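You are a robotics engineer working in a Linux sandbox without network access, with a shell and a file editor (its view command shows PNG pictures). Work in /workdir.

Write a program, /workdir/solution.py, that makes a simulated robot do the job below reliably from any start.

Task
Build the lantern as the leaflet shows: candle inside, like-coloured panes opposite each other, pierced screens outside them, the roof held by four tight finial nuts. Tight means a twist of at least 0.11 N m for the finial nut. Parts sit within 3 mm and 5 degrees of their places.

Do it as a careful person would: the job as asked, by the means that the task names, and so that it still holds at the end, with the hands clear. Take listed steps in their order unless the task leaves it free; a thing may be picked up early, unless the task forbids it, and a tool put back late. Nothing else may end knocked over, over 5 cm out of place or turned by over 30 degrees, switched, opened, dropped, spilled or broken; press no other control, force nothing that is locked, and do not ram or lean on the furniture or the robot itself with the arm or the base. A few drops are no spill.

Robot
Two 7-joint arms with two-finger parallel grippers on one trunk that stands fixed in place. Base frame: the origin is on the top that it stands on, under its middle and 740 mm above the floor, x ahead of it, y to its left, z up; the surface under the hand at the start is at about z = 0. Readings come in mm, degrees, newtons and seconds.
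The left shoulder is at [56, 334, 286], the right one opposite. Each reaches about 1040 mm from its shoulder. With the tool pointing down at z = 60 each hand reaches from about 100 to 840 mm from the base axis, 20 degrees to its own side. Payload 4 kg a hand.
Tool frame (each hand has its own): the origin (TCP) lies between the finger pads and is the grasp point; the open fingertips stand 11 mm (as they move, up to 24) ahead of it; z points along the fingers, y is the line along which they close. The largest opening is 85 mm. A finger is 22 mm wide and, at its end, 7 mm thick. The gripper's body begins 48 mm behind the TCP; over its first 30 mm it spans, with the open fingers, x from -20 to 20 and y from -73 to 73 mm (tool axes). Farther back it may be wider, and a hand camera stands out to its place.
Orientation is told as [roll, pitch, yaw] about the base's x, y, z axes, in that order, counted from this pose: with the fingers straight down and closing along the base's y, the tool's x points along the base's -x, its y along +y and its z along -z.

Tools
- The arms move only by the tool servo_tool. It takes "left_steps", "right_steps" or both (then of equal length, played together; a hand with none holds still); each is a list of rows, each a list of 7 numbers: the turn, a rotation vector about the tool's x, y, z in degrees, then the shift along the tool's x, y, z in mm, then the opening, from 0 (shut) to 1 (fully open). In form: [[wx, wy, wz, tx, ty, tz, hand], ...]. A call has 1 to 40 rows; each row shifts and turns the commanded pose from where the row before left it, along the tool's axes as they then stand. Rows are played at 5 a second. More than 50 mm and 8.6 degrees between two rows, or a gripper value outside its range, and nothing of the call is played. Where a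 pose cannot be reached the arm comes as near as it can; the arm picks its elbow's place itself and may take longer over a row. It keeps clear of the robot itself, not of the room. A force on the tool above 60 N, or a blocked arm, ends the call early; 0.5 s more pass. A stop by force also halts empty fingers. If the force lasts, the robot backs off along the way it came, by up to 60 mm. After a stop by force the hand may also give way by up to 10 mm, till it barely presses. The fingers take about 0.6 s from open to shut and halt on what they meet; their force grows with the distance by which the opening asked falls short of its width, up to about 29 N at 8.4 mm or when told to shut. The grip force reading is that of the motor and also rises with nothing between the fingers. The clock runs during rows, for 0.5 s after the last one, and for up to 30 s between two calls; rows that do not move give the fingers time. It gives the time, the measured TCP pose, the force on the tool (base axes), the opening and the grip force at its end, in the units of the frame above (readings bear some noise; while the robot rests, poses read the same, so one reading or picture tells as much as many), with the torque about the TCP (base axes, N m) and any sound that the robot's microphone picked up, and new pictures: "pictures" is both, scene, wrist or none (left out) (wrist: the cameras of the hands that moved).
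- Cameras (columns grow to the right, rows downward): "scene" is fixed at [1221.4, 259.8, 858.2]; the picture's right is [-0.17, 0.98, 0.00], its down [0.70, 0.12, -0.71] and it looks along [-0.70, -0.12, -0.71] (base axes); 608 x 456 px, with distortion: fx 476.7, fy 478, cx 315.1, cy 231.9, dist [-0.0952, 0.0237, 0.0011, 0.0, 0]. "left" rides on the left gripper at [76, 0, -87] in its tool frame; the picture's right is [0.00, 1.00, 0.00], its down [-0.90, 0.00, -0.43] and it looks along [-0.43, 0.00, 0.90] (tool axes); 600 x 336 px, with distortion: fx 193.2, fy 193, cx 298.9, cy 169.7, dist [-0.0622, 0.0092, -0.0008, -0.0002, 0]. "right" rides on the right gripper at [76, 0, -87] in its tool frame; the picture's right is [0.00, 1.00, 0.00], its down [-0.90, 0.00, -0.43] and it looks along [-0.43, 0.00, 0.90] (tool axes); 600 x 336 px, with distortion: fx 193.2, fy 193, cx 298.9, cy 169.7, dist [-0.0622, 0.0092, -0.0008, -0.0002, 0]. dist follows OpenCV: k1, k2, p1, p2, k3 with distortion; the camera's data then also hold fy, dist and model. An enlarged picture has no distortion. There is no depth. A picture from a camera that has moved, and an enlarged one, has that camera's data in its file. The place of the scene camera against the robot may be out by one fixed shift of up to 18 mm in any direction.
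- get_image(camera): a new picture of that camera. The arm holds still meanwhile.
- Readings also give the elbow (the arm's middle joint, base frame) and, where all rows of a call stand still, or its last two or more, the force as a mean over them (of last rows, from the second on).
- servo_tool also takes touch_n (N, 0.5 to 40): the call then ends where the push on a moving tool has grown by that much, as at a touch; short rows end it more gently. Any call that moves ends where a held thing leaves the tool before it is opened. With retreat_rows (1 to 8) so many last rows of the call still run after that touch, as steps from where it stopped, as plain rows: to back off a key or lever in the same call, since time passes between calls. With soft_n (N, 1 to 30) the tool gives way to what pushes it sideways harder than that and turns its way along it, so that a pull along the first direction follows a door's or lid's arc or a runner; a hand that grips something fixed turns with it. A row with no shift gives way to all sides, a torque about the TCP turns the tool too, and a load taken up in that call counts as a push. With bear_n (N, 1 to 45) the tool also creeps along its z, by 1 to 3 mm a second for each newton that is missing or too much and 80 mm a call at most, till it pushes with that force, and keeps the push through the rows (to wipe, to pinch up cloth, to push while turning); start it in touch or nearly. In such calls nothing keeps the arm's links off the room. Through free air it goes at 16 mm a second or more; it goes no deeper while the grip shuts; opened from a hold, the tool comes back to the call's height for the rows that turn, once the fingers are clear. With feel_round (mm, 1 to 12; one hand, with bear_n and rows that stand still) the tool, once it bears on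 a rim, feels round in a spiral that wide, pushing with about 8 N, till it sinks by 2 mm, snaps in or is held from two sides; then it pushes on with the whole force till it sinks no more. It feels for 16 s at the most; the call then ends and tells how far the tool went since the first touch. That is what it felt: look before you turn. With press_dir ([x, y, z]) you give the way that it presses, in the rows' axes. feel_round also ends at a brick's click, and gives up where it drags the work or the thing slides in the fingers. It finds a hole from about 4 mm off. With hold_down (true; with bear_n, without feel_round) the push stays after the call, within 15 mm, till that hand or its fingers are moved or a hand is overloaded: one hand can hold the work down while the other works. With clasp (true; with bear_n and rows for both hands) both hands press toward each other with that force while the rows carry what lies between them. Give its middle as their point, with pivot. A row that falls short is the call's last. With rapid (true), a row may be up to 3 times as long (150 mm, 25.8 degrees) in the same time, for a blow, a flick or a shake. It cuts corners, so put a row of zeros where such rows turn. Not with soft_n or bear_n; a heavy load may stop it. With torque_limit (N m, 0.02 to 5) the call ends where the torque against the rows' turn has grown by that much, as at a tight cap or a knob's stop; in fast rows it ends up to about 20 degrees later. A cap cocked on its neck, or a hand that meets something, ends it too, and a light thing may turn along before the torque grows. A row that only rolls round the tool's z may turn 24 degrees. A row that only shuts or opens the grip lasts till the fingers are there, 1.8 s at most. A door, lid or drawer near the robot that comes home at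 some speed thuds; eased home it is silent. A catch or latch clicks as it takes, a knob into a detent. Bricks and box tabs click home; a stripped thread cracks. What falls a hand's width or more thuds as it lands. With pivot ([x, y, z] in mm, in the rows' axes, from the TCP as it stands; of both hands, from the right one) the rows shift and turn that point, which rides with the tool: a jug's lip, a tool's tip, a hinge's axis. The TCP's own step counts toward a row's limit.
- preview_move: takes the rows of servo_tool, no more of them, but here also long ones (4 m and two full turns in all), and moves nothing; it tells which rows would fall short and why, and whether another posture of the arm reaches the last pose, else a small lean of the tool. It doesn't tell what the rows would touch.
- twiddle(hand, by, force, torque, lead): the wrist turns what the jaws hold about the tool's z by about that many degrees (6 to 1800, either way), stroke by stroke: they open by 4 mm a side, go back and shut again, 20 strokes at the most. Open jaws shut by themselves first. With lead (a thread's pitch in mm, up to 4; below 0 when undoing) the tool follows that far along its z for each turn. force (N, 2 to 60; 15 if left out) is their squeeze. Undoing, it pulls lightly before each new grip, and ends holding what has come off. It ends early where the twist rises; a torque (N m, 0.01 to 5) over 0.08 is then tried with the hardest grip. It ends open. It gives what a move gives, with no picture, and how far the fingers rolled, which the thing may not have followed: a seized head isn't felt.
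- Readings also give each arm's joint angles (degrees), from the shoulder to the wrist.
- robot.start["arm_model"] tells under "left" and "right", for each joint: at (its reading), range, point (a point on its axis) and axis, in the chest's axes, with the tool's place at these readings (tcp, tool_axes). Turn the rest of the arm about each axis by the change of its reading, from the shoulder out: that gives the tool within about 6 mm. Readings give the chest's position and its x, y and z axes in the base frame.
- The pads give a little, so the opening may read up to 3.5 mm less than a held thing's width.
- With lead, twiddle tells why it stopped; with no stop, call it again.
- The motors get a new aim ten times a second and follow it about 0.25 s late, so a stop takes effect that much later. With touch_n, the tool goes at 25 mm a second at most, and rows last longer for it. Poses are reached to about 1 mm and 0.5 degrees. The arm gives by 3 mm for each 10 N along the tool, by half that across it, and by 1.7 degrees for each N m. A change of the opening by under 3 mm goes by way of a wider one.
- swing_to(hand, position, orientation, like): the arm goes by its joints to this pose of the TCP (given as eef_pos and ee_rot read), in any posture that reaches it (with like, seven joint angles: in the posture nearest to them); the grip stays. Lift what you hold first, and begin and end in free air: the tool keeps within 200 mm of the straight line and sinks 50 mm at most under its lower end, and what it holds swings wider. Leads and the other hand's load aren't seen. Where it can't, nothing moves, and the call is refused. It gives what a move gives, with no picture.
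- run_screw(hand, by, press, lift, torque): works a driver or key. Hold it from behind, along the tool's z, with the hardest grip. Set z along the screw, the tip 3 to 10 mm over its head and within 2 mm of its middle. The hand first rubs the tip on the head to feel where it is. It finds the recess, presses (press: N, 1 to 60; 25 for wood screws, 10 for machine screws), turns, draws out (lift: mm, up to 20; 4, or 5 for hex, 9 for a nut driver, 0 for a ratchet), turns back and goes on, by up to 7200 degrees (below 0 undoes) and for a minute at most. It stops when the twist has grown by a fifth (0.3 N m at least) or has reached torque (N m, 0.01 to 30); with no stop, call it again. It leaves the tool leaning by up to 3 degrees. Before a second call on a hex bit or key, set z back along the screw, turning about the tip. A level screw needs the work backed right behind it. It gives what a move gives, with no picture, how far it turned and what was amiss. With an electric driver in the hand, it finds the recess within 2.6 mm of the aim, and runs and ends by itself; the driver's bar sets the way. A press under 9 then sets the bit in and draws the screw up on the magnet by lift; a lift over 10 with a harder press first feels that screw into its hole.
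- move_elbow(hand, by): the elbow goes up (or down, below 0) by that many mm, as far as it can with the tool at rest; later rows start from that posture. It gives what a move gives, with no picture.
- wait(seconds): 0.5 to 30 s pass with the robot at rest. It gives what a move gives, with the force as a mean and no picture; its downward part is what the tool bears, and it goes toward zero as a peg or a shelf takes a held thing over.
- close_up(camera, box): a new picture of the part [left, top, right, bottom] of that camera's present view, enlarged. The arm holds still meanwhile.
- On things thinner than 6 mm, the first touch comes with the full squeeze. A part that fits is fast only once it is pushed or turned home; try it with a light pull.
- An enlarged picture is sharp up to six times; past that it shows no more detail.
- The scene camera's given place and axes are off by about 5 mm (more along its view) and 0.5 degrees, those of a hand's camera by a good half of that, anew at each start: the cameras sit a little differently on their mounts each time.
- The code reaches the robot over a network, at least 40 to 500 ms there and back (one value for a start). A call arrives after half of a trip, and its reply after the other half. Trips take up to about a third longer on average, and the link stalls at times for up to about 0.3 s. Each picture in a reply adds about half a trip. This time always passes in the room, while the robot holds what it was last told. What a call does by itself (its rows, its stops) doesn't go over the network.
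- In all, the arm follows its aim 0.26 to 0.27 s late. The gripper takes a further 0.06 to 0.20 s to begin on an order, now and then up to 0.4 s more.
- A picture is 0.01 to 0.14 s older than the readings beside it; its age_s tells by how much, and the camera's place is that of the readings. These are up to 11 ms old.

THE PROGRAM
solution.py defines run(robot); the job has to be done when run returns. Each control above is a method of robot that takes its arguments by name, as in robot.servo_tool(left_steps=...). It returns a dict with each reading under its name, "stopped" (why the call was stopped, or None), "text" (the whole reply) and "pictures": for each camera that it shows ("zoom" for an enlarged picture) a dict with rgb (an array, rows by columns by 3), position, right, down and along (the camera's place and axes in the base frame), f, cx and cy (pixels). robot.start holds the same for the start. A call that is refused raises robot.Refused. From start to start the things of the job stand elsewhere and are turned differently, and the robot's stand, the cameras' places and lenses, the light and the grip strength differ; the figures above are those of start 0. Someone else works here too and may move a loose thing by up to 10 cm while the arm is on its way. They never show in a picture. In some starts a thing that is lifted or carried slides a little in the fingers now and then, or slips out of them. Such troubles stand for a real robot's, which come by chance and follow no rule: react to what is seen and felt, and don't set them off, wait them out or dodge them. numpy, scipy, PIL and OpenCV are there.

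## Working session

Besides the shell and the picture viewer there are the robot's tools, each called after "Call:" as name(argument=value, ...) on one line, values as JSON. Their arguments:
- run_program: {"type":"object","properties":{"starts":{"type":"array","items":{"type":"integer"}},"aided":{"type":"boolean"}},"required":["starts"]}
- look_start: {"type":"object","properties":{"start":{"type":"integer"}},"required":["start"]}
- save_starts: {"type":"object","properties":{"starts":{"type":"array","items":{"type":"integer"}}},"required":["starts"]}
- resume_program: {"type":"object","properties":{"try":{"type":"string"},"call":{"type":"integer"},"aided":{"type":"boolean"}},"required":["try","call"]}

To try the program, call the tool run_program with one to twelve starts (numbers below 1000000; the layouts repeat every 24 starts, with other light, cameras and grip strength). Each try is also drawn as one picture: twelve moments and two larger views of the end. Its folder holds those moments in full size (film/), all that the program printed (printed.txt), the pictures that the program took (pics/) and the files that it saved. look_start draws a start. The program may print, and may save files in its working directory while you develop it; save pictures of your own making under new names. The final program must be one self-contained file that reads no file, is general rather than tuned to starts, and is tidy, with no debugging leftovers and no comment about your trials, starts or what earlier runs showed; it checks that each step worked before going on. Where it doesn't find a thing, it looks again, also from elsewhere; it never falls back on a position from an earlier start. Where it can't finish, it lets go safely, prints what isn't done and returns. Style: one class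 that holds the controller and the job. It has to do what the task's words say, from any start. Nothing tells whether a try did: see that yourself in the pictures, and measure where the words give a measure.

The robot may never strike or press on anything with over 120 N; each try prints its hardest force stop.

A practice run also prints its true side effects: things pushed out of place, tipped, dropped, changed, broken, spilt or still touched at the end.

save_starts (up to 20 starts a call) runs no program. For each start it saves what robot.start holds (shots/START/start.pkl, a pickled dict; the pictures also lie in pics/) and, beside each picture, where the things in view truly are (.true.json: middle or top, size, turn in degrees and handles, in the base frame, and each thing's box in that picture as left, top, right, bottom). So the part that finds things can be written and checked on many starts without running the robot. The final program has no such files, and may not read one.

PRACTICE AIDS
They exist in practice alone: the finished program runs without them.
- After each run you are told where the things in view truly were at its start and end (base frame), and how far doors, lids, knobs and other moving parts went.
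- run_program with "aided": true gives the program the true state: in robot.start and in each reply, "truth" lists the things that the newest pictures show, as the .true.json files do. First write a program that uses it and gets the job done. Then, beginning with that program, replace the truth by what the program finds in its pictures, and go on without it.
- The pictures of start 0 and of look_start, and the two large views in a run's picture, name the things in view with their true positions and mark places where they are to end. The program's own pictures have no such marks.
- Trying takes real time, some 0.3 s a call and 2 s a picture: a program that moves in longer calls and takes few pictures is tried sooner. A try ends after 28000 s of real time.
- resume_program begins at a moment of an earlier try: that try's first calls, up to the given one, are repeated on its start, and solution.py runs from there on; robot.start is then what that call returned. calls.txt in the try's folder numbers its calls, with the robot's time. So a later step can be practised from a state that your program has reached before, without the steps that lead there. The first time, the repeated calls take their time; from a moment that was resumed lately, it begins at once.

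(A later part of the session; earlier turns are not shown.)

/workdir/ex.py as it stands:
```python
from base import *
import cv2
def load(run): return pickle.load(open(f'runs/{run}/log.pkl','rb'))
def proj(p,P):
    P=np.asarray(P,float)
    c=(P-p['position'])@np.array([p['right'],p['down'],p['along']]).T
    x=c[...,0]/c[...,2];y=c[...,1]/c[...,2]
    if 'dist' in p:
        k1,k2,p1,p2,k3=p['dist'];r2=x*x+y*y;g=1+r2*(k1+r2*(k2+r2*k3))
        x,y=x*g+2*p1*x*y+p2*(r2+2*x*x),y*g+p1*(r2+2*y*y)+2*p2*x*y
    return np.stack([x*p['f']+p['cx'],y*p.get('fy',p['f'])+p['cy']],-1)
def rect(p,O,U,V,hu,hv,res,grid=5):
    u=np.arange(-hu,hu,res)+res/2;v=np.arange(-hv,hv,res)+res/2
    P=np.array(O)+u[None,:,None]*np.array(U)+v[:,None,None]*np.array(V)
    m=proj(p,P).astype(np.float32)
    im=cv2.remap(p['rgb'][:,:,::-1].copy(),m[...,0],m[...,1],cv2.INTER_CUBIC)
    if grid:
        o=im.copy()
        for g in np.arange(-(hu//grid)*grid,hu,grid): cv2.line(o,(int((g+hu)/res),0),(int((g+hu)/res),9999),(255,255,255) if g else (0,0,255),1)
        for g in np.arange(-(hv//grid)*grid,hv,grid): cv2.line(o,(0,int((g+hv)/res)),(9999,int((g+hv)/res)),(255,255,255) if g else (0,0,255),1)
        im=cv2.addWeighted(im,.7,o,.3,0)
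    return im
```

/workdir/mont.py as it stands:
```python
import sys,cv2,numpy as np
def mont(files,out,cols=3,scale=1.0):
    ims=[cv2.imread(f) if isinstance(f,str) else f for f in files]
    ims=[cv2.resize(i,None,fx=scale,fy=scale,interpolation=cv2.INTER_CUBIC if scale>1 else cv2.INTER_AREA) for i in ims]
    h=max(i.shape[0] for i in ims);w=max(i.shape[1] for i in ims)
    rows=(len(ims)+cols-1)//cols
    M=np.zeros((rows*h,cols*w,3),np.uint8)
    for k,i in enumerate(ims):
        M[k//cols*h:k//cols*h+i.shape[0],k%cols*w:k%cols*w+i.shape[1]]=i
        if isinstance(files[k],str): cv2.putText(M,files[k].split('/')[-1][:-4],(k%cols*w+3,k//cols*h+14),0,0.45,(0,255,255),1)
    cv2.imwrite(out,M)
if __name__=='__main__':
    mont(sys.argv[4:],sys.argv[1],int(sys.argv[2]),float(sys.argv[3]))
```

View /workdir/pics/m.png

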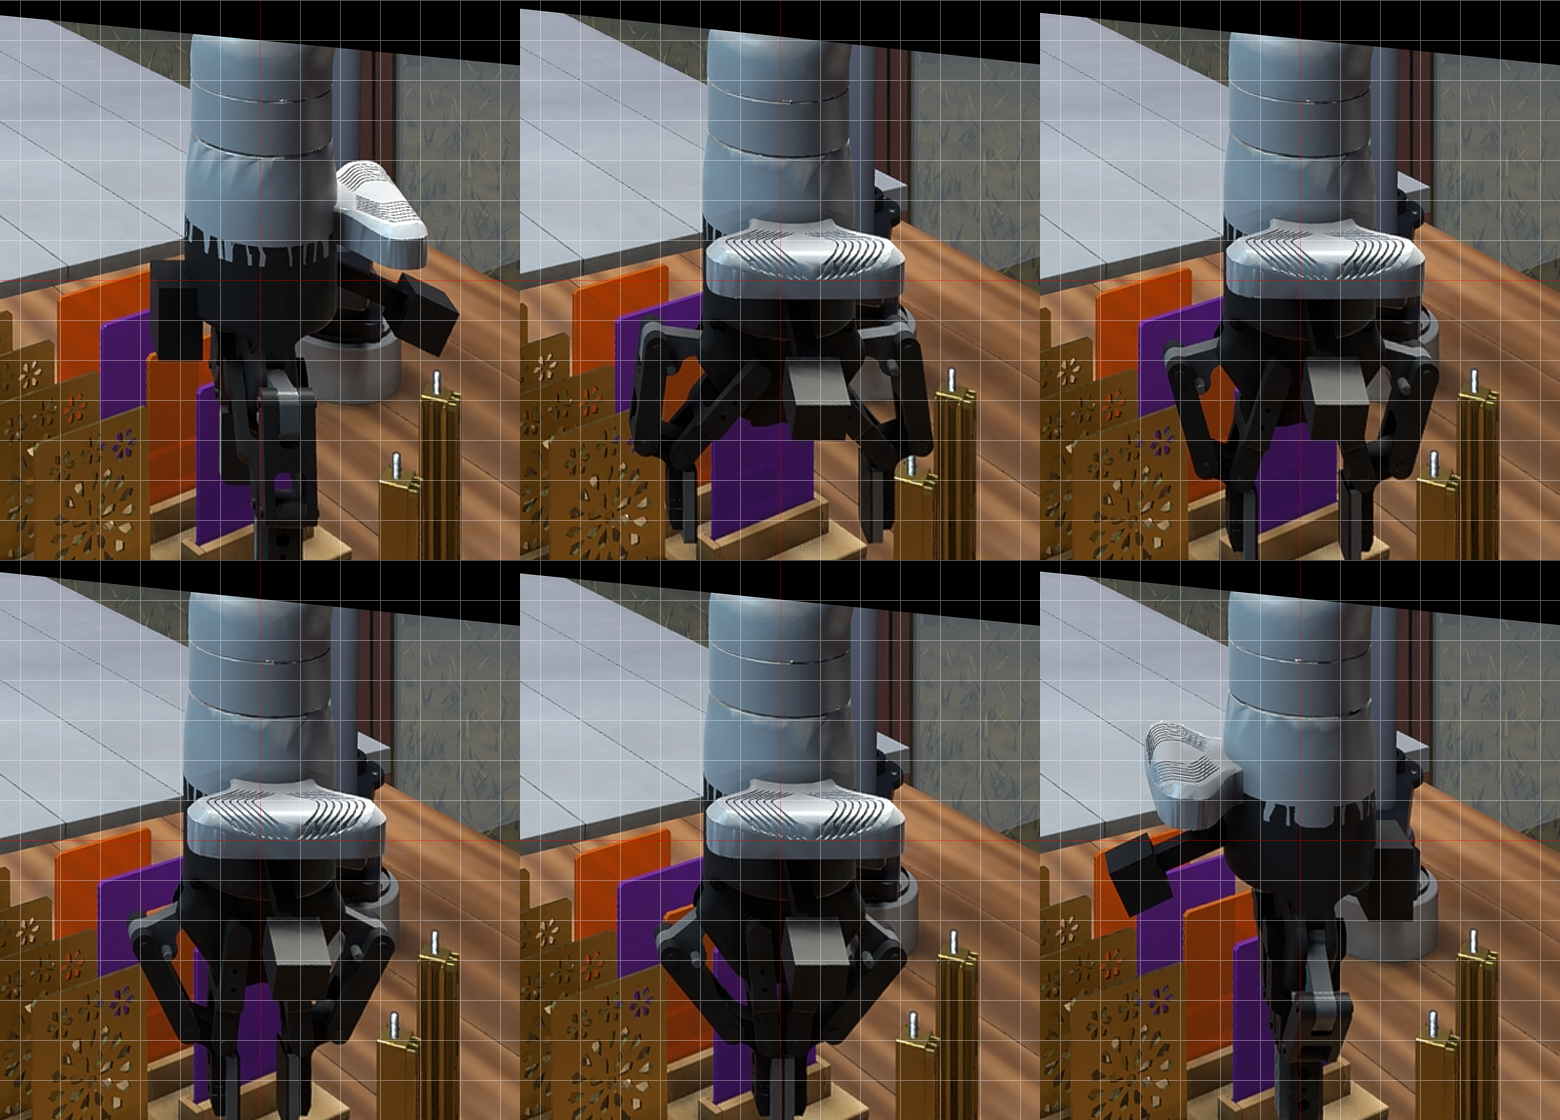

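```bash
cd /workdir; cat > mot.py <<'E'
import numpy as np, sys, pickle
from scipy.spatial.transform import Rotation
np.set_printoptions(suppress=True,precision=2,linewidth=200)
UP=np.array([0.,0,1]); HANG=np.diag([-1.,1,-1]); WRIST=309.5
def turn(v): return Rotation.from_rotvec(np.array(v,float),degrees=True).as_matrix()
def rotvec(R): return Rotation.from_matrix(R).as_rotvec(degrees=True)
def spin(a): return turn([0,0,a])
def heading(a): return np.array([np.cos(np.radians(a)),np.sin(np.radians(a)),0])
def bearing(v): return np.degrees(np.arctan2(v[1],v[0]))
def wrap(a,period=360): return (a+period/2)%period-period/2
def attitude(yaw,lean=(0,0)): return turn([lean[1],-lean[0],0])@spin(yaw)@HANG
def yaw_lean(R):
    z=R[:,2]; s=np.hypot(z[0],z[1]); lean=z[:2]*np.degrees(np.arctan2(s,-z[2]))/max(s,1e-9)
    return bearing((turn([-lean[1],lean[0],0])@R@HANG)[:,0]),lean
class M:
    def __init__(s,robot):
        s.robot=robot; s.state=dict(robot.start); s.log=[]
        s.aim={h:s.pose(h) for h in('left','right')}
        s.jaw={h:min(1,s.state[h+'_opening']/85) for h in s.aim}
        s.shoulder={'left':np.array([60,330,286.]),'right':np.array([60,-330,286.])}
    def pose(s,h):
        return np.array(s.state[h+'_eef_pos'],float),Rotation.from_euler('xyz',s.state[h+'_ee_rot'],degrees=True).as_matrix()@HANG
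    def note(s,h,r,tag,resync=False):
        s.state.update(r); p,R=s.pose(h)
        e=p-s.aim[h][0]
        if resync or r['stopped']: s.aim[h]=(p,R)
        print(f"{r['t']:.0f} {h[0]} {tag} p",p,r[h+'_ee_rot'],'e',e,'F',r[h+'_force'],'T',r[h+'_ft_torque'],'op',r[h+'_opening'],r[h+'_grip_force'],'J',np.round(r[h+'_joint angles']).astype(int),'el',r[h+'_elbow'][2],r['stopped'],[l for l in r['text'].split('\n') if not l.startswith(('left','right','chest','t:'))])
        return r
    def play(s,h,poses,rest=1,tag='',**k):
        rows=[];p0,R0=s.aim[h]
        for p,R in poses:
            rows.append([*rotvec(R0.T@R),*(R0.T@(p-p0)),s.jaw[h]]);p0,R0=p,R
        rows+=[[0]*6+[s.jaw[h]]]*rest
        s.aim[h]=(p0,R0)
        for i in range(0,len(rows),40):
            r=s.robot.servo_tool(**{h+'_steps':[[float(x) for x in w] for w in rows[i:i+40]]},**k)
            if r['stopped']: break
        return s.note(h,r,tag,resync='bear_n' in k or 'soft_n' in k)
    def move(s,h,p=None,R=None,pace=35,**k):
        p0,R0=s.aim[h]; p=p0 if p is None else np.array(p,float); R=R0 if R is None else R
        w=rotvec(R@R0.T); n=int(np.ceil(max(np.linalg.norm(p-p0)/pace,np.linalg.norm(w)/8,1)))
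        return s.play(h,[(p0+(p-p0)*t,turn(w*t)@R0) for t in np.arange(1,n+1)/n],**k)
    def grip(s,h,mm,rest=2):
        s.jaw[h]=mm/85; return s.play(h,[],rest=rest,tag='grip')
    def wind(s,h,p,R):
        return (yaw_lean(R)[0]-bearing(p-R[:,2]*WRIST-s.shoulder[h]))%360
    def travel(s,h,p,R,z,pace=40):
        p=np.array(p,float);p0,R0=s.aim[h];y0,l0=yaw_lean(R0);y1,l1=yaw_lean(R)
        j7=s.state[h+'_joint angles'][6]; w=180+(-j7 if h=='left' else j7)
        w0=w+wrap(s.wind(h,p0,R0)-w)
        az=lambda p,R:bearing(p-R[:,2]*WRIST-s.shoulder[h])
        y1=y0+s.wind(h,p,R)-w0+wrap(az(p,R)-az(p0,R0))
        a=np.r_[p0[:2],max(z,p0[2])];b=np.r_[p[:2],max(z,p[2])]
        poses=[]
        for (pa,ya,la),(pb,yb,lb) in (((p0,y0,l0),(a,y0,l0)),((a,y0,l0),(b,y1,l1)),((b,y1,l1),(p,y1,l1))):
            n=int(np.ceil(max(np.linalg.norm(pb-pa)/pace,(abs(yb-ya)+np.linalg.norm(lb-la))/8)))
            poses+=[(pa+(pb-pa)*t,attitude(ya+(yb-ya)*t,la+(lb-la)*t)) for t in np.arange(1,n+1)/max(n,1)]
        return s.play(h,poses,tag='travel')
    def best(s,h,p,yaws):
        return min(yaws,key=lambda y:abs(s.wind(h,np.array(p,float),attitude(y))-170))
    def zoom_at(s,h,P,w=100,tag=''):
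        if h=='scene':
            from ex import proj
            u=proj(s.robot.start['pictures']['scene'],P); box=[u[0]-w/2,u[1]-w*.375,u[0]+w/2,u[1]+w*.375]
        else:
            p,R=s.pose(h); c=R.T@(np.array(P)-p)-[76,0,-87]
            x=np.array([[0,1,0],[-.9025,0,-.4307],[-.4307,0,.9025]])@c; x=x[:2]/x[2]; r2=x@x
            u=x*(1-.0622*r2+.0092*r2*r2)*193.2+[298.9,169.7]
            box=[max(0,u[0]-w/2),max(0,u[1]-w*.28),min(600,u[0]+w/2),min(336,u[1]+w*.28)]
        r=s.robot.close_up(camera=h,box=[int(b) for b in box]); p=r['pictures']['zoom']
        s.log.append((tag,h,p,s.pose(h) if h!='scene' else None)); s.truth=r.get('truth'); return p
    def save(s): pickle.dump(s.log,open('log.pkl','wb'))
    def tr(s,name):
        r=s.robot.get_image(camera='scene')
        print('TRUTH',[(t['name'],t['centre'],t['yaw'],t['tilt']) for t in r.get('truth',[]) if any(n in t['name'] for n in name.split())])
def quiet(): sys.stdout=open('out.txt','w',buffering=1)
E
cat > solution.py <<'E'
import sys; sys.path.insert(0,'/workdir')
from mot import *
def run(robot):
    quiet(); b=M(robot)
    try: job(b)
    finally: b.save()
def job(b):
    F=np.array([372,148.4,0]); fy=-16.7
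    b.travel('right',[350,-280,350],attitude(-120),350)
    h='left'
    C=np.array([726,308,8.])
    b.travel(h,C+[0,0,130],attitude(180),300)
    b.move(h,C+[0,0,56],touch_n=8)
    b.grip(h,0); b.move(h,C+[0,0,130])
    p,R=b.pose(h); b.zoom_at(h,p,200,'candle held')
    y=b.best(h,F,[fy+90*k for k in range(4)])
    b.travel(h,F+[0,0,240],attitude(y),250)
    b.zoom_at(h,F+[0,0,100],200,'candle over')
    b.move(h,F+[0,0,100],touch_n=8)
    b.move(h,F+[0,0,60],pace=2,touch_n=4)
    b.zoom_at('scene',F+[0,0,90],120)
    b.grip(h,60); b.move(h,F+[0,0,240]); b.tr('candle frame')
    b.travel(h,[450,330,400],attitude(170),300)
    h='right'
    c=np.array([285.7,-139.3,0]); ry=48
    def sheet(i,col): return c+heading(ry)*(i-1.5)*52+heading(ry+90)*65*col
    for i,col,side,off in ((0,1,0,50.8),(2,1,2,50.8),(1,1,1,50.8),(3,1,3,50.8),(3,-1,0,57.9),(2,-1,1,57.9),(1,-1,2,57.9),(0,-1,3,57.9)):
        S=sheet(i,col); y=b.best(h,S,[ry+90,ry-90]); gz=122 if col>0 else 134
        b.jaw[h]=30/85
        b.travel(h,S+[0,0,190],attitude(y),220)
        b.zoom_at(h,S+[0,0,120],200,'sheet')
        b.move(h,S+[0,0,gz],touch_n=6); b.grip(h,0)
        b.move(h,S+[0,0,gz+30],pace=10); b.move(h,S+[0,0,gz+165])
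        T=F+heading(fy+90*side)*off; y=b.best(h,T,[fy+90*side+90,fy+90*side-90])
        b.travel(h,T+[0,0,gz-8+170],attitude(y),gz+165)
        b.move(h,T+[0,0,gz-8+152],pace=10)
        p,R=b.pose(h); b.zoom_at(h,p+R@[45,0,50],220,'held'); b.zoom_at(h,p+R@[45,0,110],100,'held foot')
        b.move(h,T+[0,0,gz-8+125],pace=3,touch_n=5)
        b.move(h,T+[0,0,gz-8+10],pace=5,touch_n=5)
        b.zoom_at('scene',F+[0,0,90],120)
        b.grip(h,14); b.move(h,T+[0,0,220]); b.tr('pane screen frame')
E
```

```text
(no output)
```

Call:
run_program(starts=[0], aided=true)

```text
start 0: the program ran to its end; ended at 264 s after 143 calls; force stops 0; side effects: none; picture: runs/010_start0/film.png
truly, at the start (base frame, mm): lantern frame middle [372.0, 148.0, 80.0], turned -17.0 degrees; pierced screen middle [281.0, -242.0, 70.0], turned -42.0 degrees; pierced screen middle [316.0, -203.0, 70.0], turned -42.0 degrees; pierced screen middle [351.0, -164.0, 70.0], turned -42.0 degrees; pierced screen middle [386.0, -126.0, 70.0], turned -42.0 degrees; orange pane middle [185.0, -154.0, 70.0], turned -42.0 degrees; purple pane middle [220.0, -115.0, 70.0], turned -42.0 degrees; orange pane middle [255.0, -77.0, 70.0], turned -42.0 degrees; purple pane middle [290.0, -38.0, 70.0], turned -42.0 degrees; pillar candle middle [726.0, 308.0, 51.0], turned -8.0 degrees; lantern roof middle [572.0, 276.0, 48.0], turned -139.0 degrees; finial nut middle [558.0, 141.0, 15.0], turned 70.0 degrees; finial nut middle [603.0, 2.0, 15.0], turned -34.0 degrees; finial nut middle [755.0, 163.0, 23.0], turned 25.0 degrees; finial nut middle [785.0, 102.0, 15.0], turned 142.0 degrees; lantern sheet board middle [286.0, -139.0, 15.0], turned 48.0 degrees
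truly, at the end (base frame, mm): lantern frame middle [372.0, 148.0, 80.0], turned -17.0 degrees; pierced screen middle [355.0, 93.0, 80.0], turned -17.0 degrees; pierced screen middle [316.0, 165.0, 80.0], turned 73.0 degrees; pierced screen middle [388.0, 204.0, 80.0], turned -17.0 degrees; pierced screen middle [428.0, 132.0, 80.0], turned 73.0 degrees; orange pane middle [421.0, 134.0, 80.0], turned 73.0 degrees; purple pane middle [387.0, 197.0, 80.0], turned -17.0 degrees; orange pane middle [323.0, 163.0, 80.0], turned 73.0 degrees; purple pane middle [357.0, 99.0, 80.0], turned -17.0 degrees; pillar candle middle [726.0, 308.0, 51.0], turned -8.0 degrees; lantern roof middle [572.0, 276.0, 48.0], turned -139.0 degrees; finial nut middle [558.0, 141.0, 15.0], turned 70.0 degrees; finial nut middle [603.0, 2.0, 15.0], turned -34.0 degrees; finial nut middle [755.0, 163.0, 23.0], turned 25.0 degrees; finial nut middle [785.0, 102.0, 15.0], turned 142.0 degrees; lantern sheet board middle [286.0, -139.0, 15.0], turned 48.0 degrees
```

```bash
cd /workdir; grep -v TRUTH runs/010_start0/out.txt | sed 's/ T \[[^]]*\]//; s/None \[\]//' | cut -c1-250 | sed -n '1,32p;50,62p'
```

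```text
4 r travel p [ 349.9 -280.7  350.2] [-0.1, 0.1, -119.9] e [-0.1 -0.7  0.2] F [0.3, 0.3, 0.0] op 85.4 0.2 J [  5  -2  -4 101   0  82  51] el 702.6 
10 l travel p [719.8 306.2 299.9] [-0.2, 0.1, 177.3] e [ -6.2  -1.8 161.9] F [0.6, 0.7, 0.5] op 85.1 0.1 J [  2  64 -28   2  28 115   0] el 475.4 
14 l  p [720.  306.6 225. ] [-0.2, 0.0, 177.2] e [ -6.   -1.4 161. ] F [-0.2, -0.1, -0.3] op 85.1 0.1 J [ -6  58 -32  32  27  94  -8] el 510.7 
15 l grip p [720.  306.5 225.2] [-0.2, 0.1, 177.2] e [ -6.   -1.5 161.2] F [0.1, -0.2, 0.8] op 0.0 23.5 J [ -6  58 -32  32  27  94  -8] el 512.6 
17 l  p [719.8 307.1 300.4] [-0.2, 0.1, 177.2] e [ -6.2  -0.9 162.4] F [0.3, 0.6, 0.0] op 0.0 23.2 J [  2  63 -29   2  29 114   0] el 478.5 
18 l travel p [719.9 307.  302. ] [-0.2, 0.2, 177.2] e [347.9 158.6  62. ] F [-0.7, -0.5, 0.8] op 0.0 23.3 J [  2  64 -29   1  29 115   0] el 476.5 
25 l  p [719.  308.2 160.7] [-0.2, 0.0, 177.2] e [347.  159.8  60.7] F [0.3, -0.3, 0.3] op 0.0 23.6 J [ -7  59 -30  42  26  83 -10] el 505.0 
30 l  p [720.1 307.3 121.5] [-0.2, 0.1, 177.2] e [348.1 158.9  61.5] F [-1.1, 0.1, -0.6] op 0.0 23.3 J [ -8  61 -29  46  26  78 -11] el 494.2 
32 l grip p [720.1 307.3 121.8] [-0.2, 0.1, 177.2] e [348.1 158.9  61.8] F [-0.9, -0.4, 0.0] op 59.5 0.0 J [ -8  61 -29  46  26  78 -11] el 492.9 
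34 l  p [720.2 306.8 301.3] [0.0, 0.3, 177.2] e [348.2 158.4  61.3] F [1.1, 0.0, -0.1] op 59.5 0.1 J [  2  63 -26   2  26 114   0] el 478.9 
40 l travel p [720.2 306.7 318.7] [-0.4, 1.9, 177.2] e [270.2 -23.3 -81.3] F [-0.3, -0.2, 0.9] op 59.5 0.1 J [  2  62 -20   1  20 115   0] el 483.8 
44 r travel p [ 184.5 -153.5  190. ] [0.0, -0.2, 138.1] e [-0.7   0.27  0.  ] F [0.3, -0.3, 0.5] op 29.9 0.1 J [  1  -3 -50 133  -3  49 -91] el 705.2 
48 r  p [ 185.1 -154.1  123.1] [-0.1, -0.2, 138.1] e [-0.1  -0.33  1.1 ] F [-0.2, 0.1, -0.1] op 29.9 0.2 J [  18   11  -40  141   13   31 -111] el 699.1 
49 r grip p [ 185.  -154.2  123. ] [-0.1, -0.2, 138.1] e [-0.2  -0.43  1.  ] F [0.4, 0.1, 1.2] op 3.1 24.3 J [  18   11  -40  141   13   31 -111] el 699.1 
51 r  p [ 185.9 -153.6  152.2] [-0.1, -0.2, 138.1] e [0.7  0.17 0.2 ] F [-0.2, 0.5, -1.0] op 3.1 24.3 J [  13    5  -43  138    5   39 -102] el 703.3 
53 r  p [ 186.1 -154.8  287.1] [-0.1, -0.2, 138.1] e [ 0.9  -1.03  0.1 ] F [-1.1, 0.1, -0.9] op 3.1 24.7 J [  9 -14 -34 119  -8  72 -82] el 691.0 
57 r travel p [420.7 133.3 283.6] [0.0, 0.0, -106.8] e [ 0.04 -0.5  -0.4 ] F [0.5, -0.6, -0.7] op 3.1 23.9 J [ 34  48 -49  51  34  93   3] el 571.3 
58 r  p [420.8 133.3 266.5] [0.0, 0.0, -106.8] e [ 0.14 -0.5   0.5 ] F [0.3, -0.5, -0.3] op 3.1 24.2 J [ 34  48 -49  53  34  90   2] el 569.7 
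61 r  p [420.6 133.7 239.3] [0.0, 0.0, -106.8] e [-0.06 -0.1   0.3 ] F [0.0, 0.1, 0.1] op 3.1 24.2 J [ 32  49 -50  57  36  87   1] el 563.4 
66 r  p [420.7 133.5 132.7] [-0.1, -0.1, -106.8] e [ 0.04 -0.3   8.7 ] F [-0.3, 0.3, -0.2] op 3.1 24.3 J [ 31  55 -48  68  39  73  -3] el 532.6 stopped in row 23 (right hand): the force on the tool changed by as much as was asked; the commanded pose 
68 r grip p [420.7 133.6 132.7] [0.0, -0.1, -106.8] e [0.  0.1 0. ] F [0.1, -0.3, 0.2] op 14.1 0.0 J [ 31  55 -48  68  39  73  -3] el 534.1 
70 r  p [420.  133.7 220.6] [0.0, -0.1, -106.8] e [-0.66 -0.1   0.6 ] F [-0.8, -1.3, 0.3] op 14.1 0.0 J [ 32  50 -49  60  35  84   0] el 561.2 
74 r travel p [254.6 -76.9 189.6] [-0.3, -0.1, 138.1] e [-0.19 -0.42 -0.4 ] F [0.7, 0.3, 0.1] op 29.7 0.1 J [  26   13  -31  118    8   51 -104] el 697.3 
78 r  p [256.1 -77.  121.8] [-0.3, -0.1, 138.2] e [ 1.31 -0.52 -0.2 ] F [-0.6, -0.4, -0.8] op 29.7 0.0 J [  31   21  -27  125   15   37 -110] el 678.7 
79 r grip p [256.1 -77.1 121.9] [-0.2, 0.0, 138.1] e [ 1.31 -0.62 -0.1 ] F [0.4, -0.3, -0.2] op 3.2 24.3 J [  31   21  -27  125   15   37 -110] el 678.7 
81 r  p [255.9 -76.6 151.3] [-0.3, -0.1, 138.1] e [ 1.11 -0.12 -0.7 ] F [-0.4, -0.4, 0.4] op 3.2 24.2 J [  27   18  -31  122   13   43 -108] el 688.2 
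83 r  p [254.1 -77.2 286.6] [-0.3, 0.0, 138.2] e [-0.69 -0.72 -0.4 ] F [-0.1, -0.1, -0.3] op 3.2 24.3 J [ 22   5 -33 106   3  69 -97] el 703.3 
87 r travel p [322.5 163.1 285.2] [0.1, 0.1, -106.7] e [-0.84  0.1   1.2 ] F [0.1, 0.1, -1.1] op 3.2 23.7 J [ 40  44 -50  59  32  89  -8] el 594.9 
88 r  p [322.9 162.8 266.6] [0.0, 0.1, -106.7] e [-0.44 -0.2   0.6 ] F [-0.3, -0.2, -0.9] op 3.2 24.0 J [ 40  44 -50  62  32  86  -9] el 590.9 
91 r  p [323.4 162.8 239. ] [0.1, 0.2, -106.7] e [ 0.06 -0.2   0.  ] F [-0.5, 0.9, -0.7] op 3.2 24.6 J [ 39  46 -51  66  34  83 -11] el 581.7 
97 r  p [323.3 163.4 131.9] [0.0, 0.0, -106.7] e [-0.04  0.4   7.9 ] F [-0.3, 0.1, 1.1] op 3.2 23.9 J [ 39  52 -47  76  38  69 -15] el 553.5 stopped in row 24 (right hand): the force on the tool changed by as much as was asked; the commanded pose now
98 r grip p [323.3 163.4 131.9] [0.1, 0.0, -106.7] e [0. 0. 0.] F [-0.1, -0.2, -0.7] op 13.9 0.0 J [ 39  52 -47  76  38  69 -15] el 553.5 
142 r travel p [357.   99.5 284.6] [-0.1, -0.2, 163.2] e [-0.4  -0.24  0.6 ] F [-1.0, 0.3, -0.2] op 3.4 24.9 J [ 35  35 -37  69  20  82 -87] el 634.0 
143 r  p [357.4  99.6 266.2] [-0.2, 0.2, 163.2] e [-0.   -0.14  0.2 ] F [0.3, -0.2, 0.5] op 3.4 24.0 J [ 36  36 -37  72  21  79 -88] el 629.6 
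146 r  p [357.6  99.8 239.1] [-0.2, 0.2, 163.2] e [0.2  0.06 0.1 ] F [-0.2, 0.2, 0.0] op 3.4 24.0 J [ 36  37 -36  75  22  75 -88] el 624.8 
152 r  p [357.5 100.2 131.6] [-0.1, 0.2, 163.2] e [0.1  0.46 7.6 ] F [-1.2, -0.8, -0.2] op 3.4 24.0 J [ 36  43 -33  85  26  60 -92] el 595.0 stopped in row 24 (right hand): the force on the tool changed by as much as was asked; the commanded pose now
153 r grip p [357.5 100.2 131.5] [-0.1, 0.2, 163.2] e [ 0.   0.  -0.1] F [0.8, 0.4, -0.5] op 14.0 0.0 J [ 36  43 -33  85  26  60 -92] el 598.1 
155 r  p [358.   99.3 221. ] [-0.2, 0.2, 163.2] e [ 0.6  -0.44  1.  ] F [-0.2, 0.6, 0.0] op 14.0 0.1 J [ 36  37 -35  77  21  72 -88] el 621.2 
157 r travel p [ 385.8 -125.7  190.3] [0.1, 0.0, 138.0] e [-0.4  -0.87  0.3 ] F [-0.1, 0.0, -0.2] op 29.8 0.0 J [  8  22 -32 107  14  55 -88] el 678.5 
160 r  p [ 385.8 -125.6  132.7] [0.1, 0.0, 138.1] e [-0.4  -0.77 -1.3 ] F [-0.4, 0.0, 0.9] op 29.8 0.0 J [ 11  27 -28 112  17  45 -91] el 662.4 
162 r grip p [ 386.  -125.5  132.9] [0.0, 0.0, 138.0] e [-0.2  -0.67 -1.1 ] F [0.3, 0.5, -1.0] op 2.4 23.8 J [ 11  27 -28 112  17  45 -91] el 662.2 
163 r  p [ 385.9 -125.2  163.9] [0.1, 0.0, 138.0] e [-0.3  -0.37 -0.1 ] F [-0.6, -0.7, -1.2] op 2.4 23.3 J [ 10  24 -29 110  15  51 -89] el 673.0 
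165 r  p [ 385.1 -125.1  299.2] [0.1, 0.0, 138.1] e [-1.1  -0.27  0.2 ] F [-0.1, 0.4, 0.4] op 2.4 23.1 J [  6  14 -33  94   8  74 -82] el 694.6 
169 r travel p [427.7 131.7 296.2] [-0.1, -0.1, -106.8] e [ 0.24 -0.06  0.2 ] F [-0.1, 0.0, -0.7] op 2.4 22.9 J [ 34  49 -52  47  36  96   4] el 569.0 
170 r  p [426.9 131.6 278.3] [-0.1, -0.1, -106.9] e [-0.56 -0.16  0.3 ] F [0.1, 0.0, -0.4] op 2.4 23.3 J [ 33  49 -51  50  36  93   3] el 565.0 
```

```bash
cd /workdir; grep -v TRUTH runs/010_start0/out.txt | sed 's/ T \[[^]]*\]//; s/None \[\]//; s/J \[[^]]*\] el [0-9.]*//' | cut -c1-400 | sed -n '2p;63,66p;74,76p'; python3 -c "
from ex import *
from mont import mont
L=load('010_start0')
ims=[l[2]['rgb'][:,:,::-1].copy() for l in L]
print([l[0] for l in L][:12])
mont([ims[i] for i in (3,4,5,6,12,13,19,20,21,22,33,34)],'pics/m.png',3)
"
```

```text
10 l travel p [719.8 306.2 299.9] [-0.2, 0.1, 177.3] e [ -6.2  -1.8 161.9] F [0.6, 0.7, 0.5] op 85.1 0.1  
174 r  p [427.4 131.7 251.4] [-0.1, -0.1, -106.9] e [-0.06 -0.06  0.4 ] F [-0.3, 0.0, -0.7] op 2.4 23.3  
178 r  p [427.7 131.5 165.9] [-0.1, -0.1, -106.9] e [ 0.24 -0.26 29.9 ] F [0.1, 0.4, 1.5] op 2.4 23.5  stopped in row 19 (right hand): the force on the tool changed by as much as was asked; the commanded pose now lies on the row's line, as far along as the tool got ["stopped in row 19 (right hand): the force on the tool changed by as much as was asked; the commanded pose now lies on the row's line
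180 r grip p [427.7 131.5 165.9] [-0.1, -0.1, -106.9] e [0. 0. 0.] F [0.4, 0.4, -0.6] op 14.2 0.0  
181 r  p [426.6 132.  220.8] [-0.1, -0.1, -106.8] e [-0.86  0.24  0.8 ] F [-0.2, -0.3, -0.2] op 14.2 0.0  
201 r  p [387.8 203.6 250.7] [-0.1, 0.2, 163.5] e [-0.84 -0.26 -0.3 ] F [0.6, 0.5, -0.7] op 2.4 22.8  
206 r  p [388.2 204.6 165.4] [-0.1, 0.1, 163.5] e [-0.44  0.74 29.4 ] F [1.3, -0.1, 1.1] op 2.4 23.4  stopped in row 20 (right hand): the force on the tool changed by as much as was asked; the commanded pose now lies on the row's line, as far along as the tool got ["stopped in row 20 (right hand): the force on the tool changed by as much as was asked; the commanded pose now lies on the row's line,
208 r grip p [387.3 204.3 165.8] [-0.1, 0.1, 163.5] e [-0.9 -0.3  0.4] F [0.0, 0.7, -0.6] op 14.2 0.1  
['candle held', 'candle over', '', 'sheet', 'held', 'held foot', '', 'sheet', 'held', 'held foot', '', 'sheet']
```

View /workdir/pics/m.png

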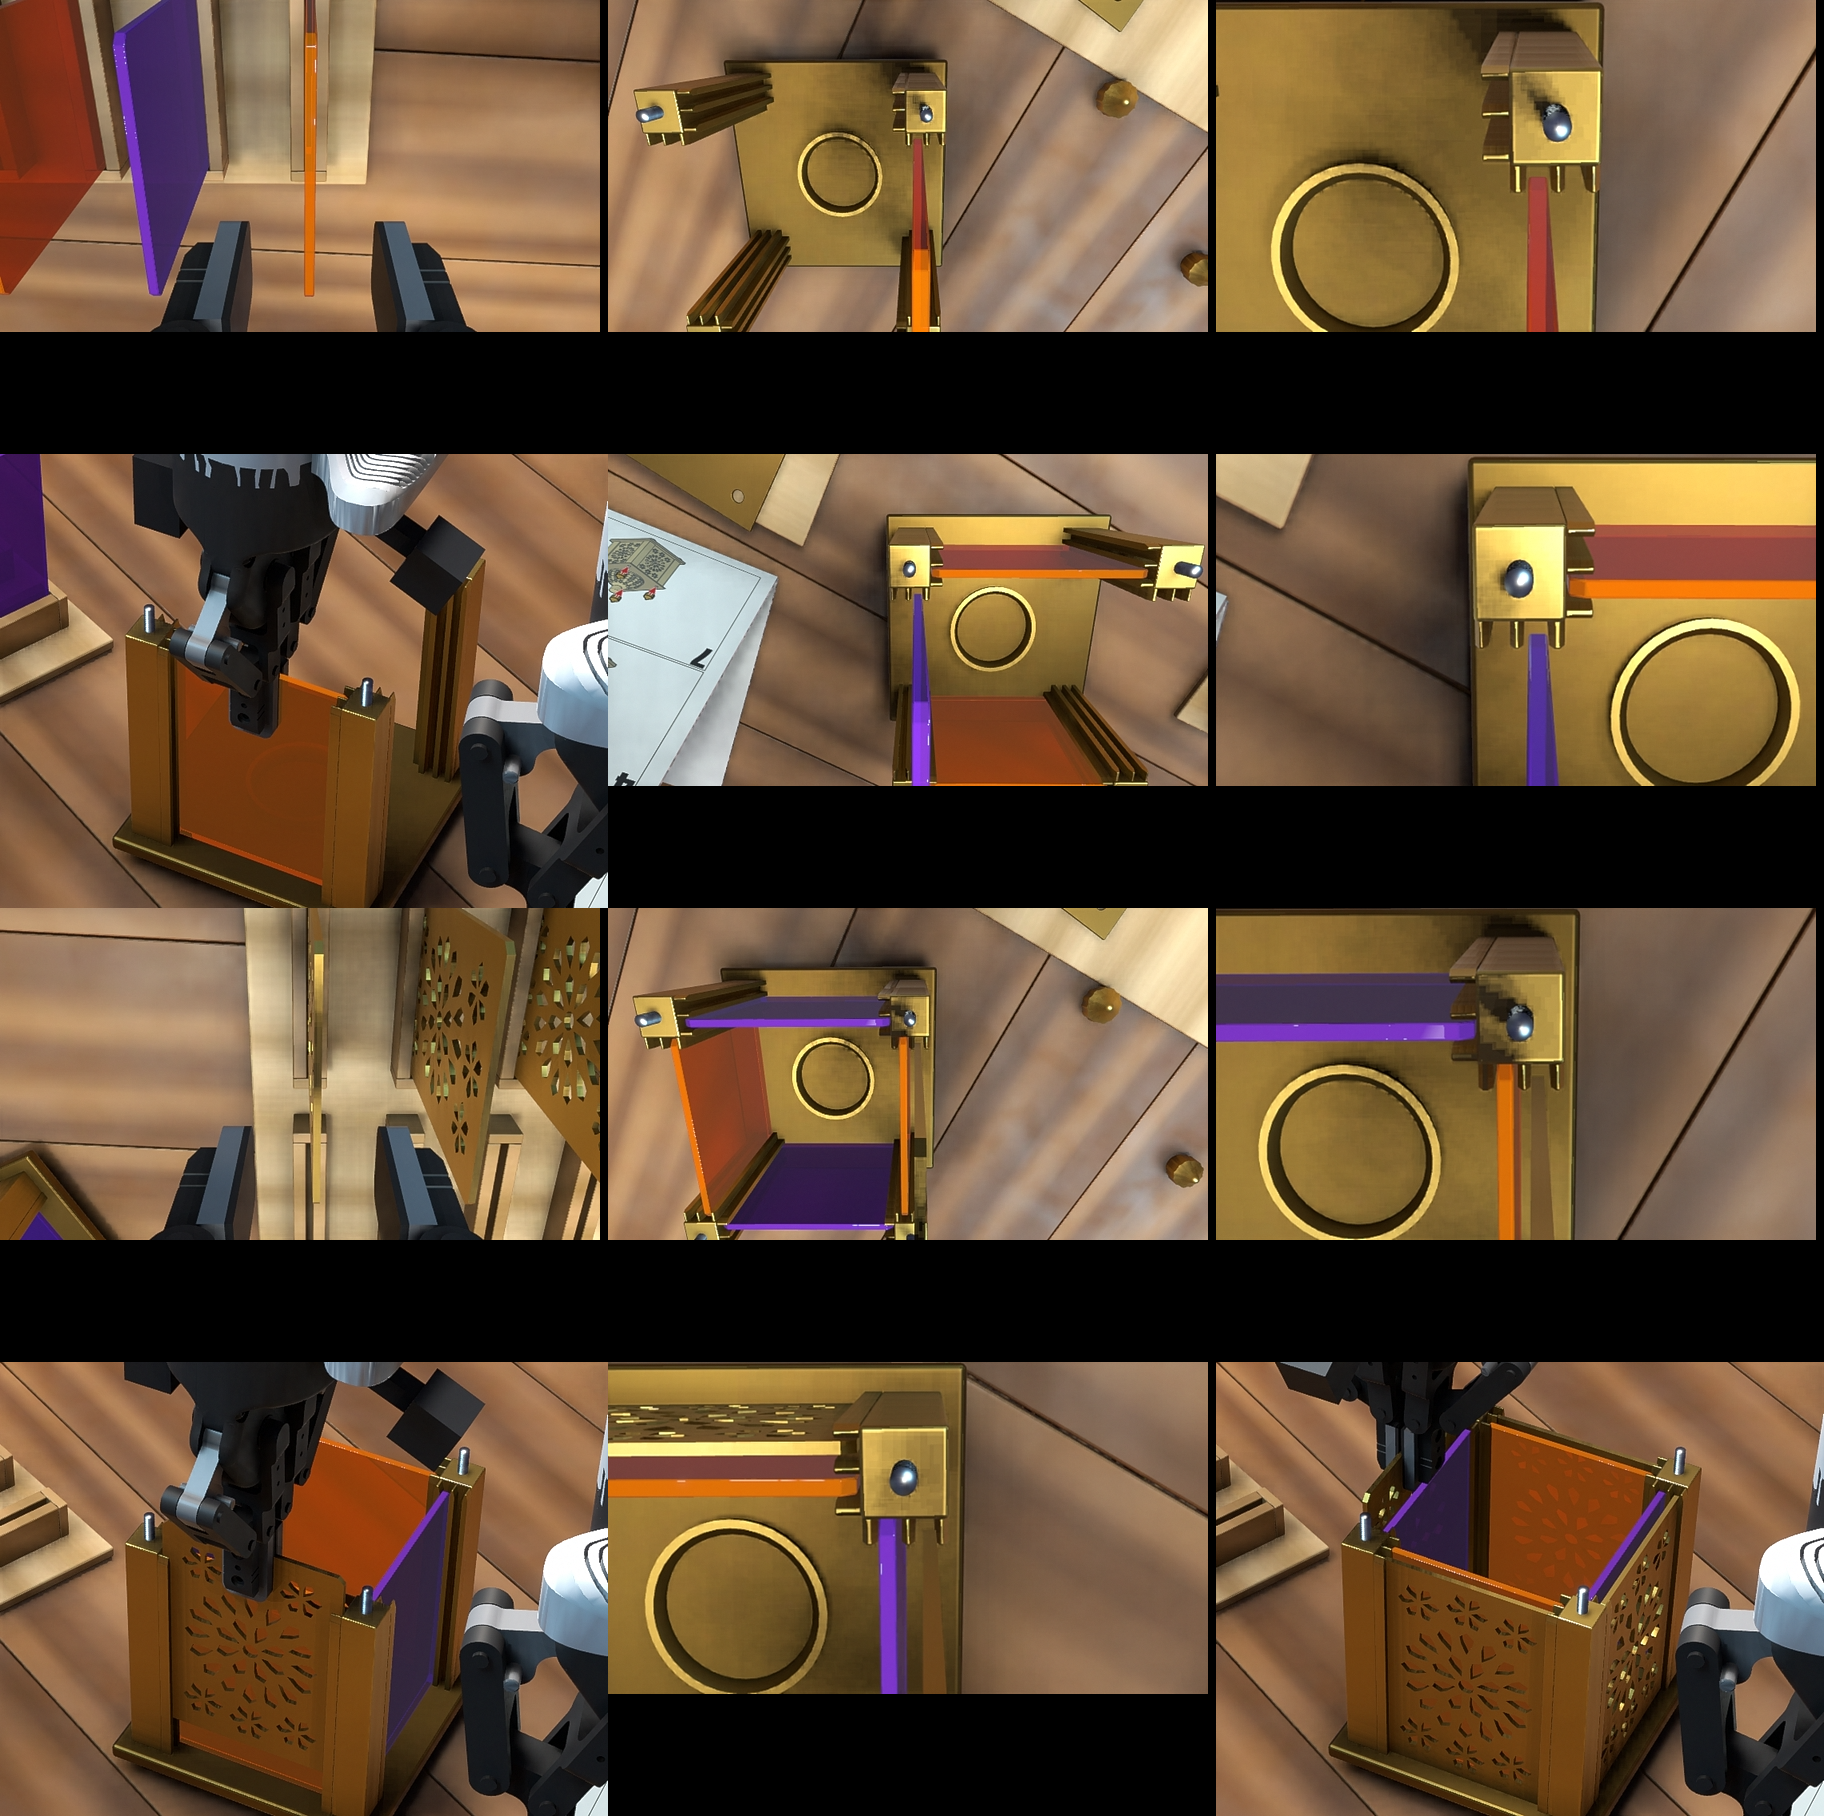

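```bash
cd /workdir; python3 - <<'E'
s=open('mot.py').read()
s=s.replace("if resync or r['stopped']: s.aim[h]=(p,R)","if resync or r['stopped'] or np.linalg.norm(e)>4: s.aim[h]=(p,R)")
s=s.replace("r['stopped'],[l for l in r['text'].split('\\n') if not l.startswith(('left','right','chest','t:'))])","[l[:400] for l in r['text'].split('\\n') if not l.startswith(('left_','right_','chest','t:','left joints','right joints'))] or '')")
open('mot.py','w').write(s)
E
cat > solution.py <<'E'
import sys; sys.path.insert(0,'/workdir')
from mot import *
def run(robot):
    quiet(); b=M(robot)
    try: job(b)
    finally: b.save()
def side(b,h,P,az,dist,w,tag,tilt=55,z=45):
    R=attitude(az,heading(az)[:2]*tilt)
    if h=='left' and 0: pass
    p=np.array(P)-heading(az)*dist; p[2]=z
    b.travel(h,p,R,230); b.zoom_at(h,P,w,tag)
def job(b):
    b.travel('right',[350,-280,350],attitude(-120),350)
    h='left'
    b.travel(h,[560,200,250],attitude(170),300)
    # camera on the upper side: looks along the tool less 25 degrees
    for P,az,dist,w,tag,z in (([603,2,15],-60,30,100,'nut',70),([603,2,15],-60,70,100,'nut',50),([572,276,50],20,130,220,'roof',100),([726,308,50],80,90,200,'candle',100)):
        R=attitude(az+180,heading(az)[:2]*60); p=np.array(P)-heading(az)*dist; p[2]=z+60
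        b.travel(h,p,R,230); b.zoom_at(h,P,w,tag)
        if tag=='roof': b.zoom_at(h,[572,276,70],100,'knob')
    b.travel(h,[560,200,250],attitude(170),260)
    b.move(h,[900,200,250])
    b.move(h,[560,200,250])
E
```

```text
(no output)
```

Call:
run_program(starts=[0])

```text
start 0: the program ran to its end; ended at 40 s after 14 calls; force stops 0; side effects: none; picture: runs/011_start0/film.png
truly, at the start (base frame, mm): lantern frame middle [372.0, 148.0, 80.0], turned -17.0 degrees; pierced screen middle [281.0, -242.0, 70.0], turned -42.0 degrees; pierced screen middle [316.0, -203.0, 70.0], turned -42.0 degrees; pierced screen middle [351.0, -164.0, 70.0], turned -42.0 degrees; pierced screen middle [386.0, -126.0, 70.0], turned -42.0 degrees; orange pane middle [185.0, -154.0, 70.0], turned -42.0 degrees; purple pane middle [220.0, -115.0, 70.0], turned -42.0 degrees; orange pane middle [255.0, -77.0, 70.0], turned -42.0 degrees; purple pane middle [290.0, -38.0, 70.0], turned -42.0 degrees; pillar candle middle [726.0, 308.0, 51.0], turned -8.0 degrees; lantern roof middle [572.0, 276.0, 48.0], turned -139.0 degrees; finial nut middle [558.0, 141.0, 15.0], turned 70.0 degrees; finial nut middle [603.0, 2.0, 15.0], turned -34.0 degrees; finial nut middle [755.0, 163.0, 23.0], turned 25.0 degrees; finial nut middle [785.0, 102.0, 15.0], turned 142.0 degrees; lantern sheet board middle [286.0, -139.0, 15.0], turned 48.0 degrees
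truly, at the end (base frame, mm): lantern frame middle [372.0, 148.0, 80.0], turned -17.0 degrees; pierced screen middle [281.0, -242.0, 70.0], turned -42.0 degrees; pierced screen middle [316.0, -203.0, 70.0], turned -42.0 degrees; pierced screen middle [351.0, -164.0, 70.0], turned -42.0 degrees; pierced screen middle [386.0, -126.0, 70.0], turned -42.0 degrees; orange pane middle [185.0, -154.0, 70.0], turned -42.0 degrees; purple pane middle [220.0, -115.0, 70.0], turned -42.0 degrees; orange pane middle [255.0, -77.0, 70.0], turned -42.0 degrees; purple pane middle [290.0, -38.0, 70.0], turned -42.0 degrees; pillar candle middle [726.0, 308.0, 51.0], turned -8.0 degrees; lantern roof middle [572.0, 276.0, 48.0], turned -139.0 degrees; finial nut middle [558.0, 141.0, 15.0], turned 70.0 degrees; finial nut middle [603.0, 2.0, 15.0], turned -34.0 degrees; finial nut middle [755.0, 163.0, 23.0], turned 25.0 degrees; finial nut middle [785.0, 102.0, 15.0], turned 142.0 degrees; lantern roof board middle [640.0, 244.0, 4.0], turned 46.0 degrees
```

```bash
cd /workdir; cat runs/011_start0/out.txt | sed 's/ T \[[^]]*\]//' ; python3 -c "
from ex import *
from mont import mont
L=load('011_start0');ims=[]
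for (tag,cam,p,_),P,hu,hv,res,g in zip(L,([603,2,15],[603,2,15],[572,276,48],[572,276,70],[726,308,51]),(20,20,60,25,40),(20,20,60,25,50),(.08,.08,.24,.1,.2),(5,5,10,5,10)):
    p=dict(p);C=np.array([p['right'],p['down'],p['along']]).T;p['position']=p['position']+C@[-.38,.47,-3.07]-[.6,-1.8,0]
    d=np.array(P)-p['position'];print(d,np.degrees(np.arctan2(-d[2],np.hypot(d[0],d[1]))));d[2]=0;d/=np.linalg.norm(d)
    ims.append(rect(p,P,np.cross(d,[0,0,1]),[0,0,-1],hu,hv,res,g))
mont(ims,'pics/m.png',3)
"
```

```text
4 r travel p [ 349.9 -280.7  350.2] [-0.1, 0.1, -119.9] e [-0.1 -0.7  0.2] F [0.3, 0.3, 0.0] op 85.4 0.2 J [  5  -2  -4 101   0  82  51] el 702.6 
10 l travel p [559.2 199.4 249.5] [0.0, -0.1, 170.0] e [-0.8 -0.6 -0.5] F [0.6, 0.6, 0.4] op 85.1 0.1 J [ -5  35 -35  75  20  76 -20] el 632.4 
14 l travel p [587.9  26.9 128.7] [0.1, 60.0, 120.2] e [-0.1  -1.08 -1.3 ] F [-0.2, -0.1, -0.3] op 85.1 0.1 J [-24  61 -52 115  28 -18  36] el 494.7 
17 l travel p [568.4  63.3 110.1] [0.1, 60.1, 120.2] e [0.4  0.68 0.1 ] F [-0.8, 0.2, -0.3] op 85.1 0.1 J [-29  63 -52 119  32 -20  38] el 476.8 
24 l travel p [449.7 231.4 160. ] [0.3, 59.8, -159.3] e [-0.14 -0.14  0.  ] F [0.4, 0.0, -0.5] op 85.1 0.1 J [ 22  46 -45 145 -79 -90   6] el 584.0 
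29 l travel p [710.1 219.4 160.5] [0.1, 60.0, -99.9] e [-0.27  0.03  0.5 ] F [-0.4, -0.1, 1.0] op 85.1 0.0 J [  27   77  -24   29 -103 -107   63] el 386.5 
35 l travel p [560.1 199.9 250.6] [-0.1, 0.2, 169.8] e [ 0.1 -0.1  0.6] F [-0.3, 0.6, 0.2] op 85.1 0.2 J [ -18   48  -70   74 -136  -87  143] el 574.9 
37 l  p [728.3 200.2 250.9] [-0.1, 0.1, 169.8] e [-171.7    0.2    0.9] F [-0.2, 0.9, -0.3] op 85.1 0.1 J [   9   67  -60    7 -123 -109  175] el 453.4 ['left hand out of reach, approached as far as the arm can: row 6 (row 6: joint 7 at its end (1 is at the shoulder); short by 34.0 mm and 0.0 degrees)']
40 l  p [560.6 199.6 249.4] [-0.1, 0.2, 169.9] e [ 0.6 -0.4 -0.6] F [-0.2, 0.4, -0.3] op 85.1 0.2 J [ -19   51  -76   74 -131  -90  140] el 556.4 
[  34.63  -59.03 -226.06] 73.15599466146004
[  54.04  -95.63 -206.96] 62.04346840322918
[ 159.13   57.47 -224.17] 52.95663237469308
[ 159.13   57.48 -202.07] 50.060872927512136
[  23.25  126.83 -221.96] 59.847767187321
```

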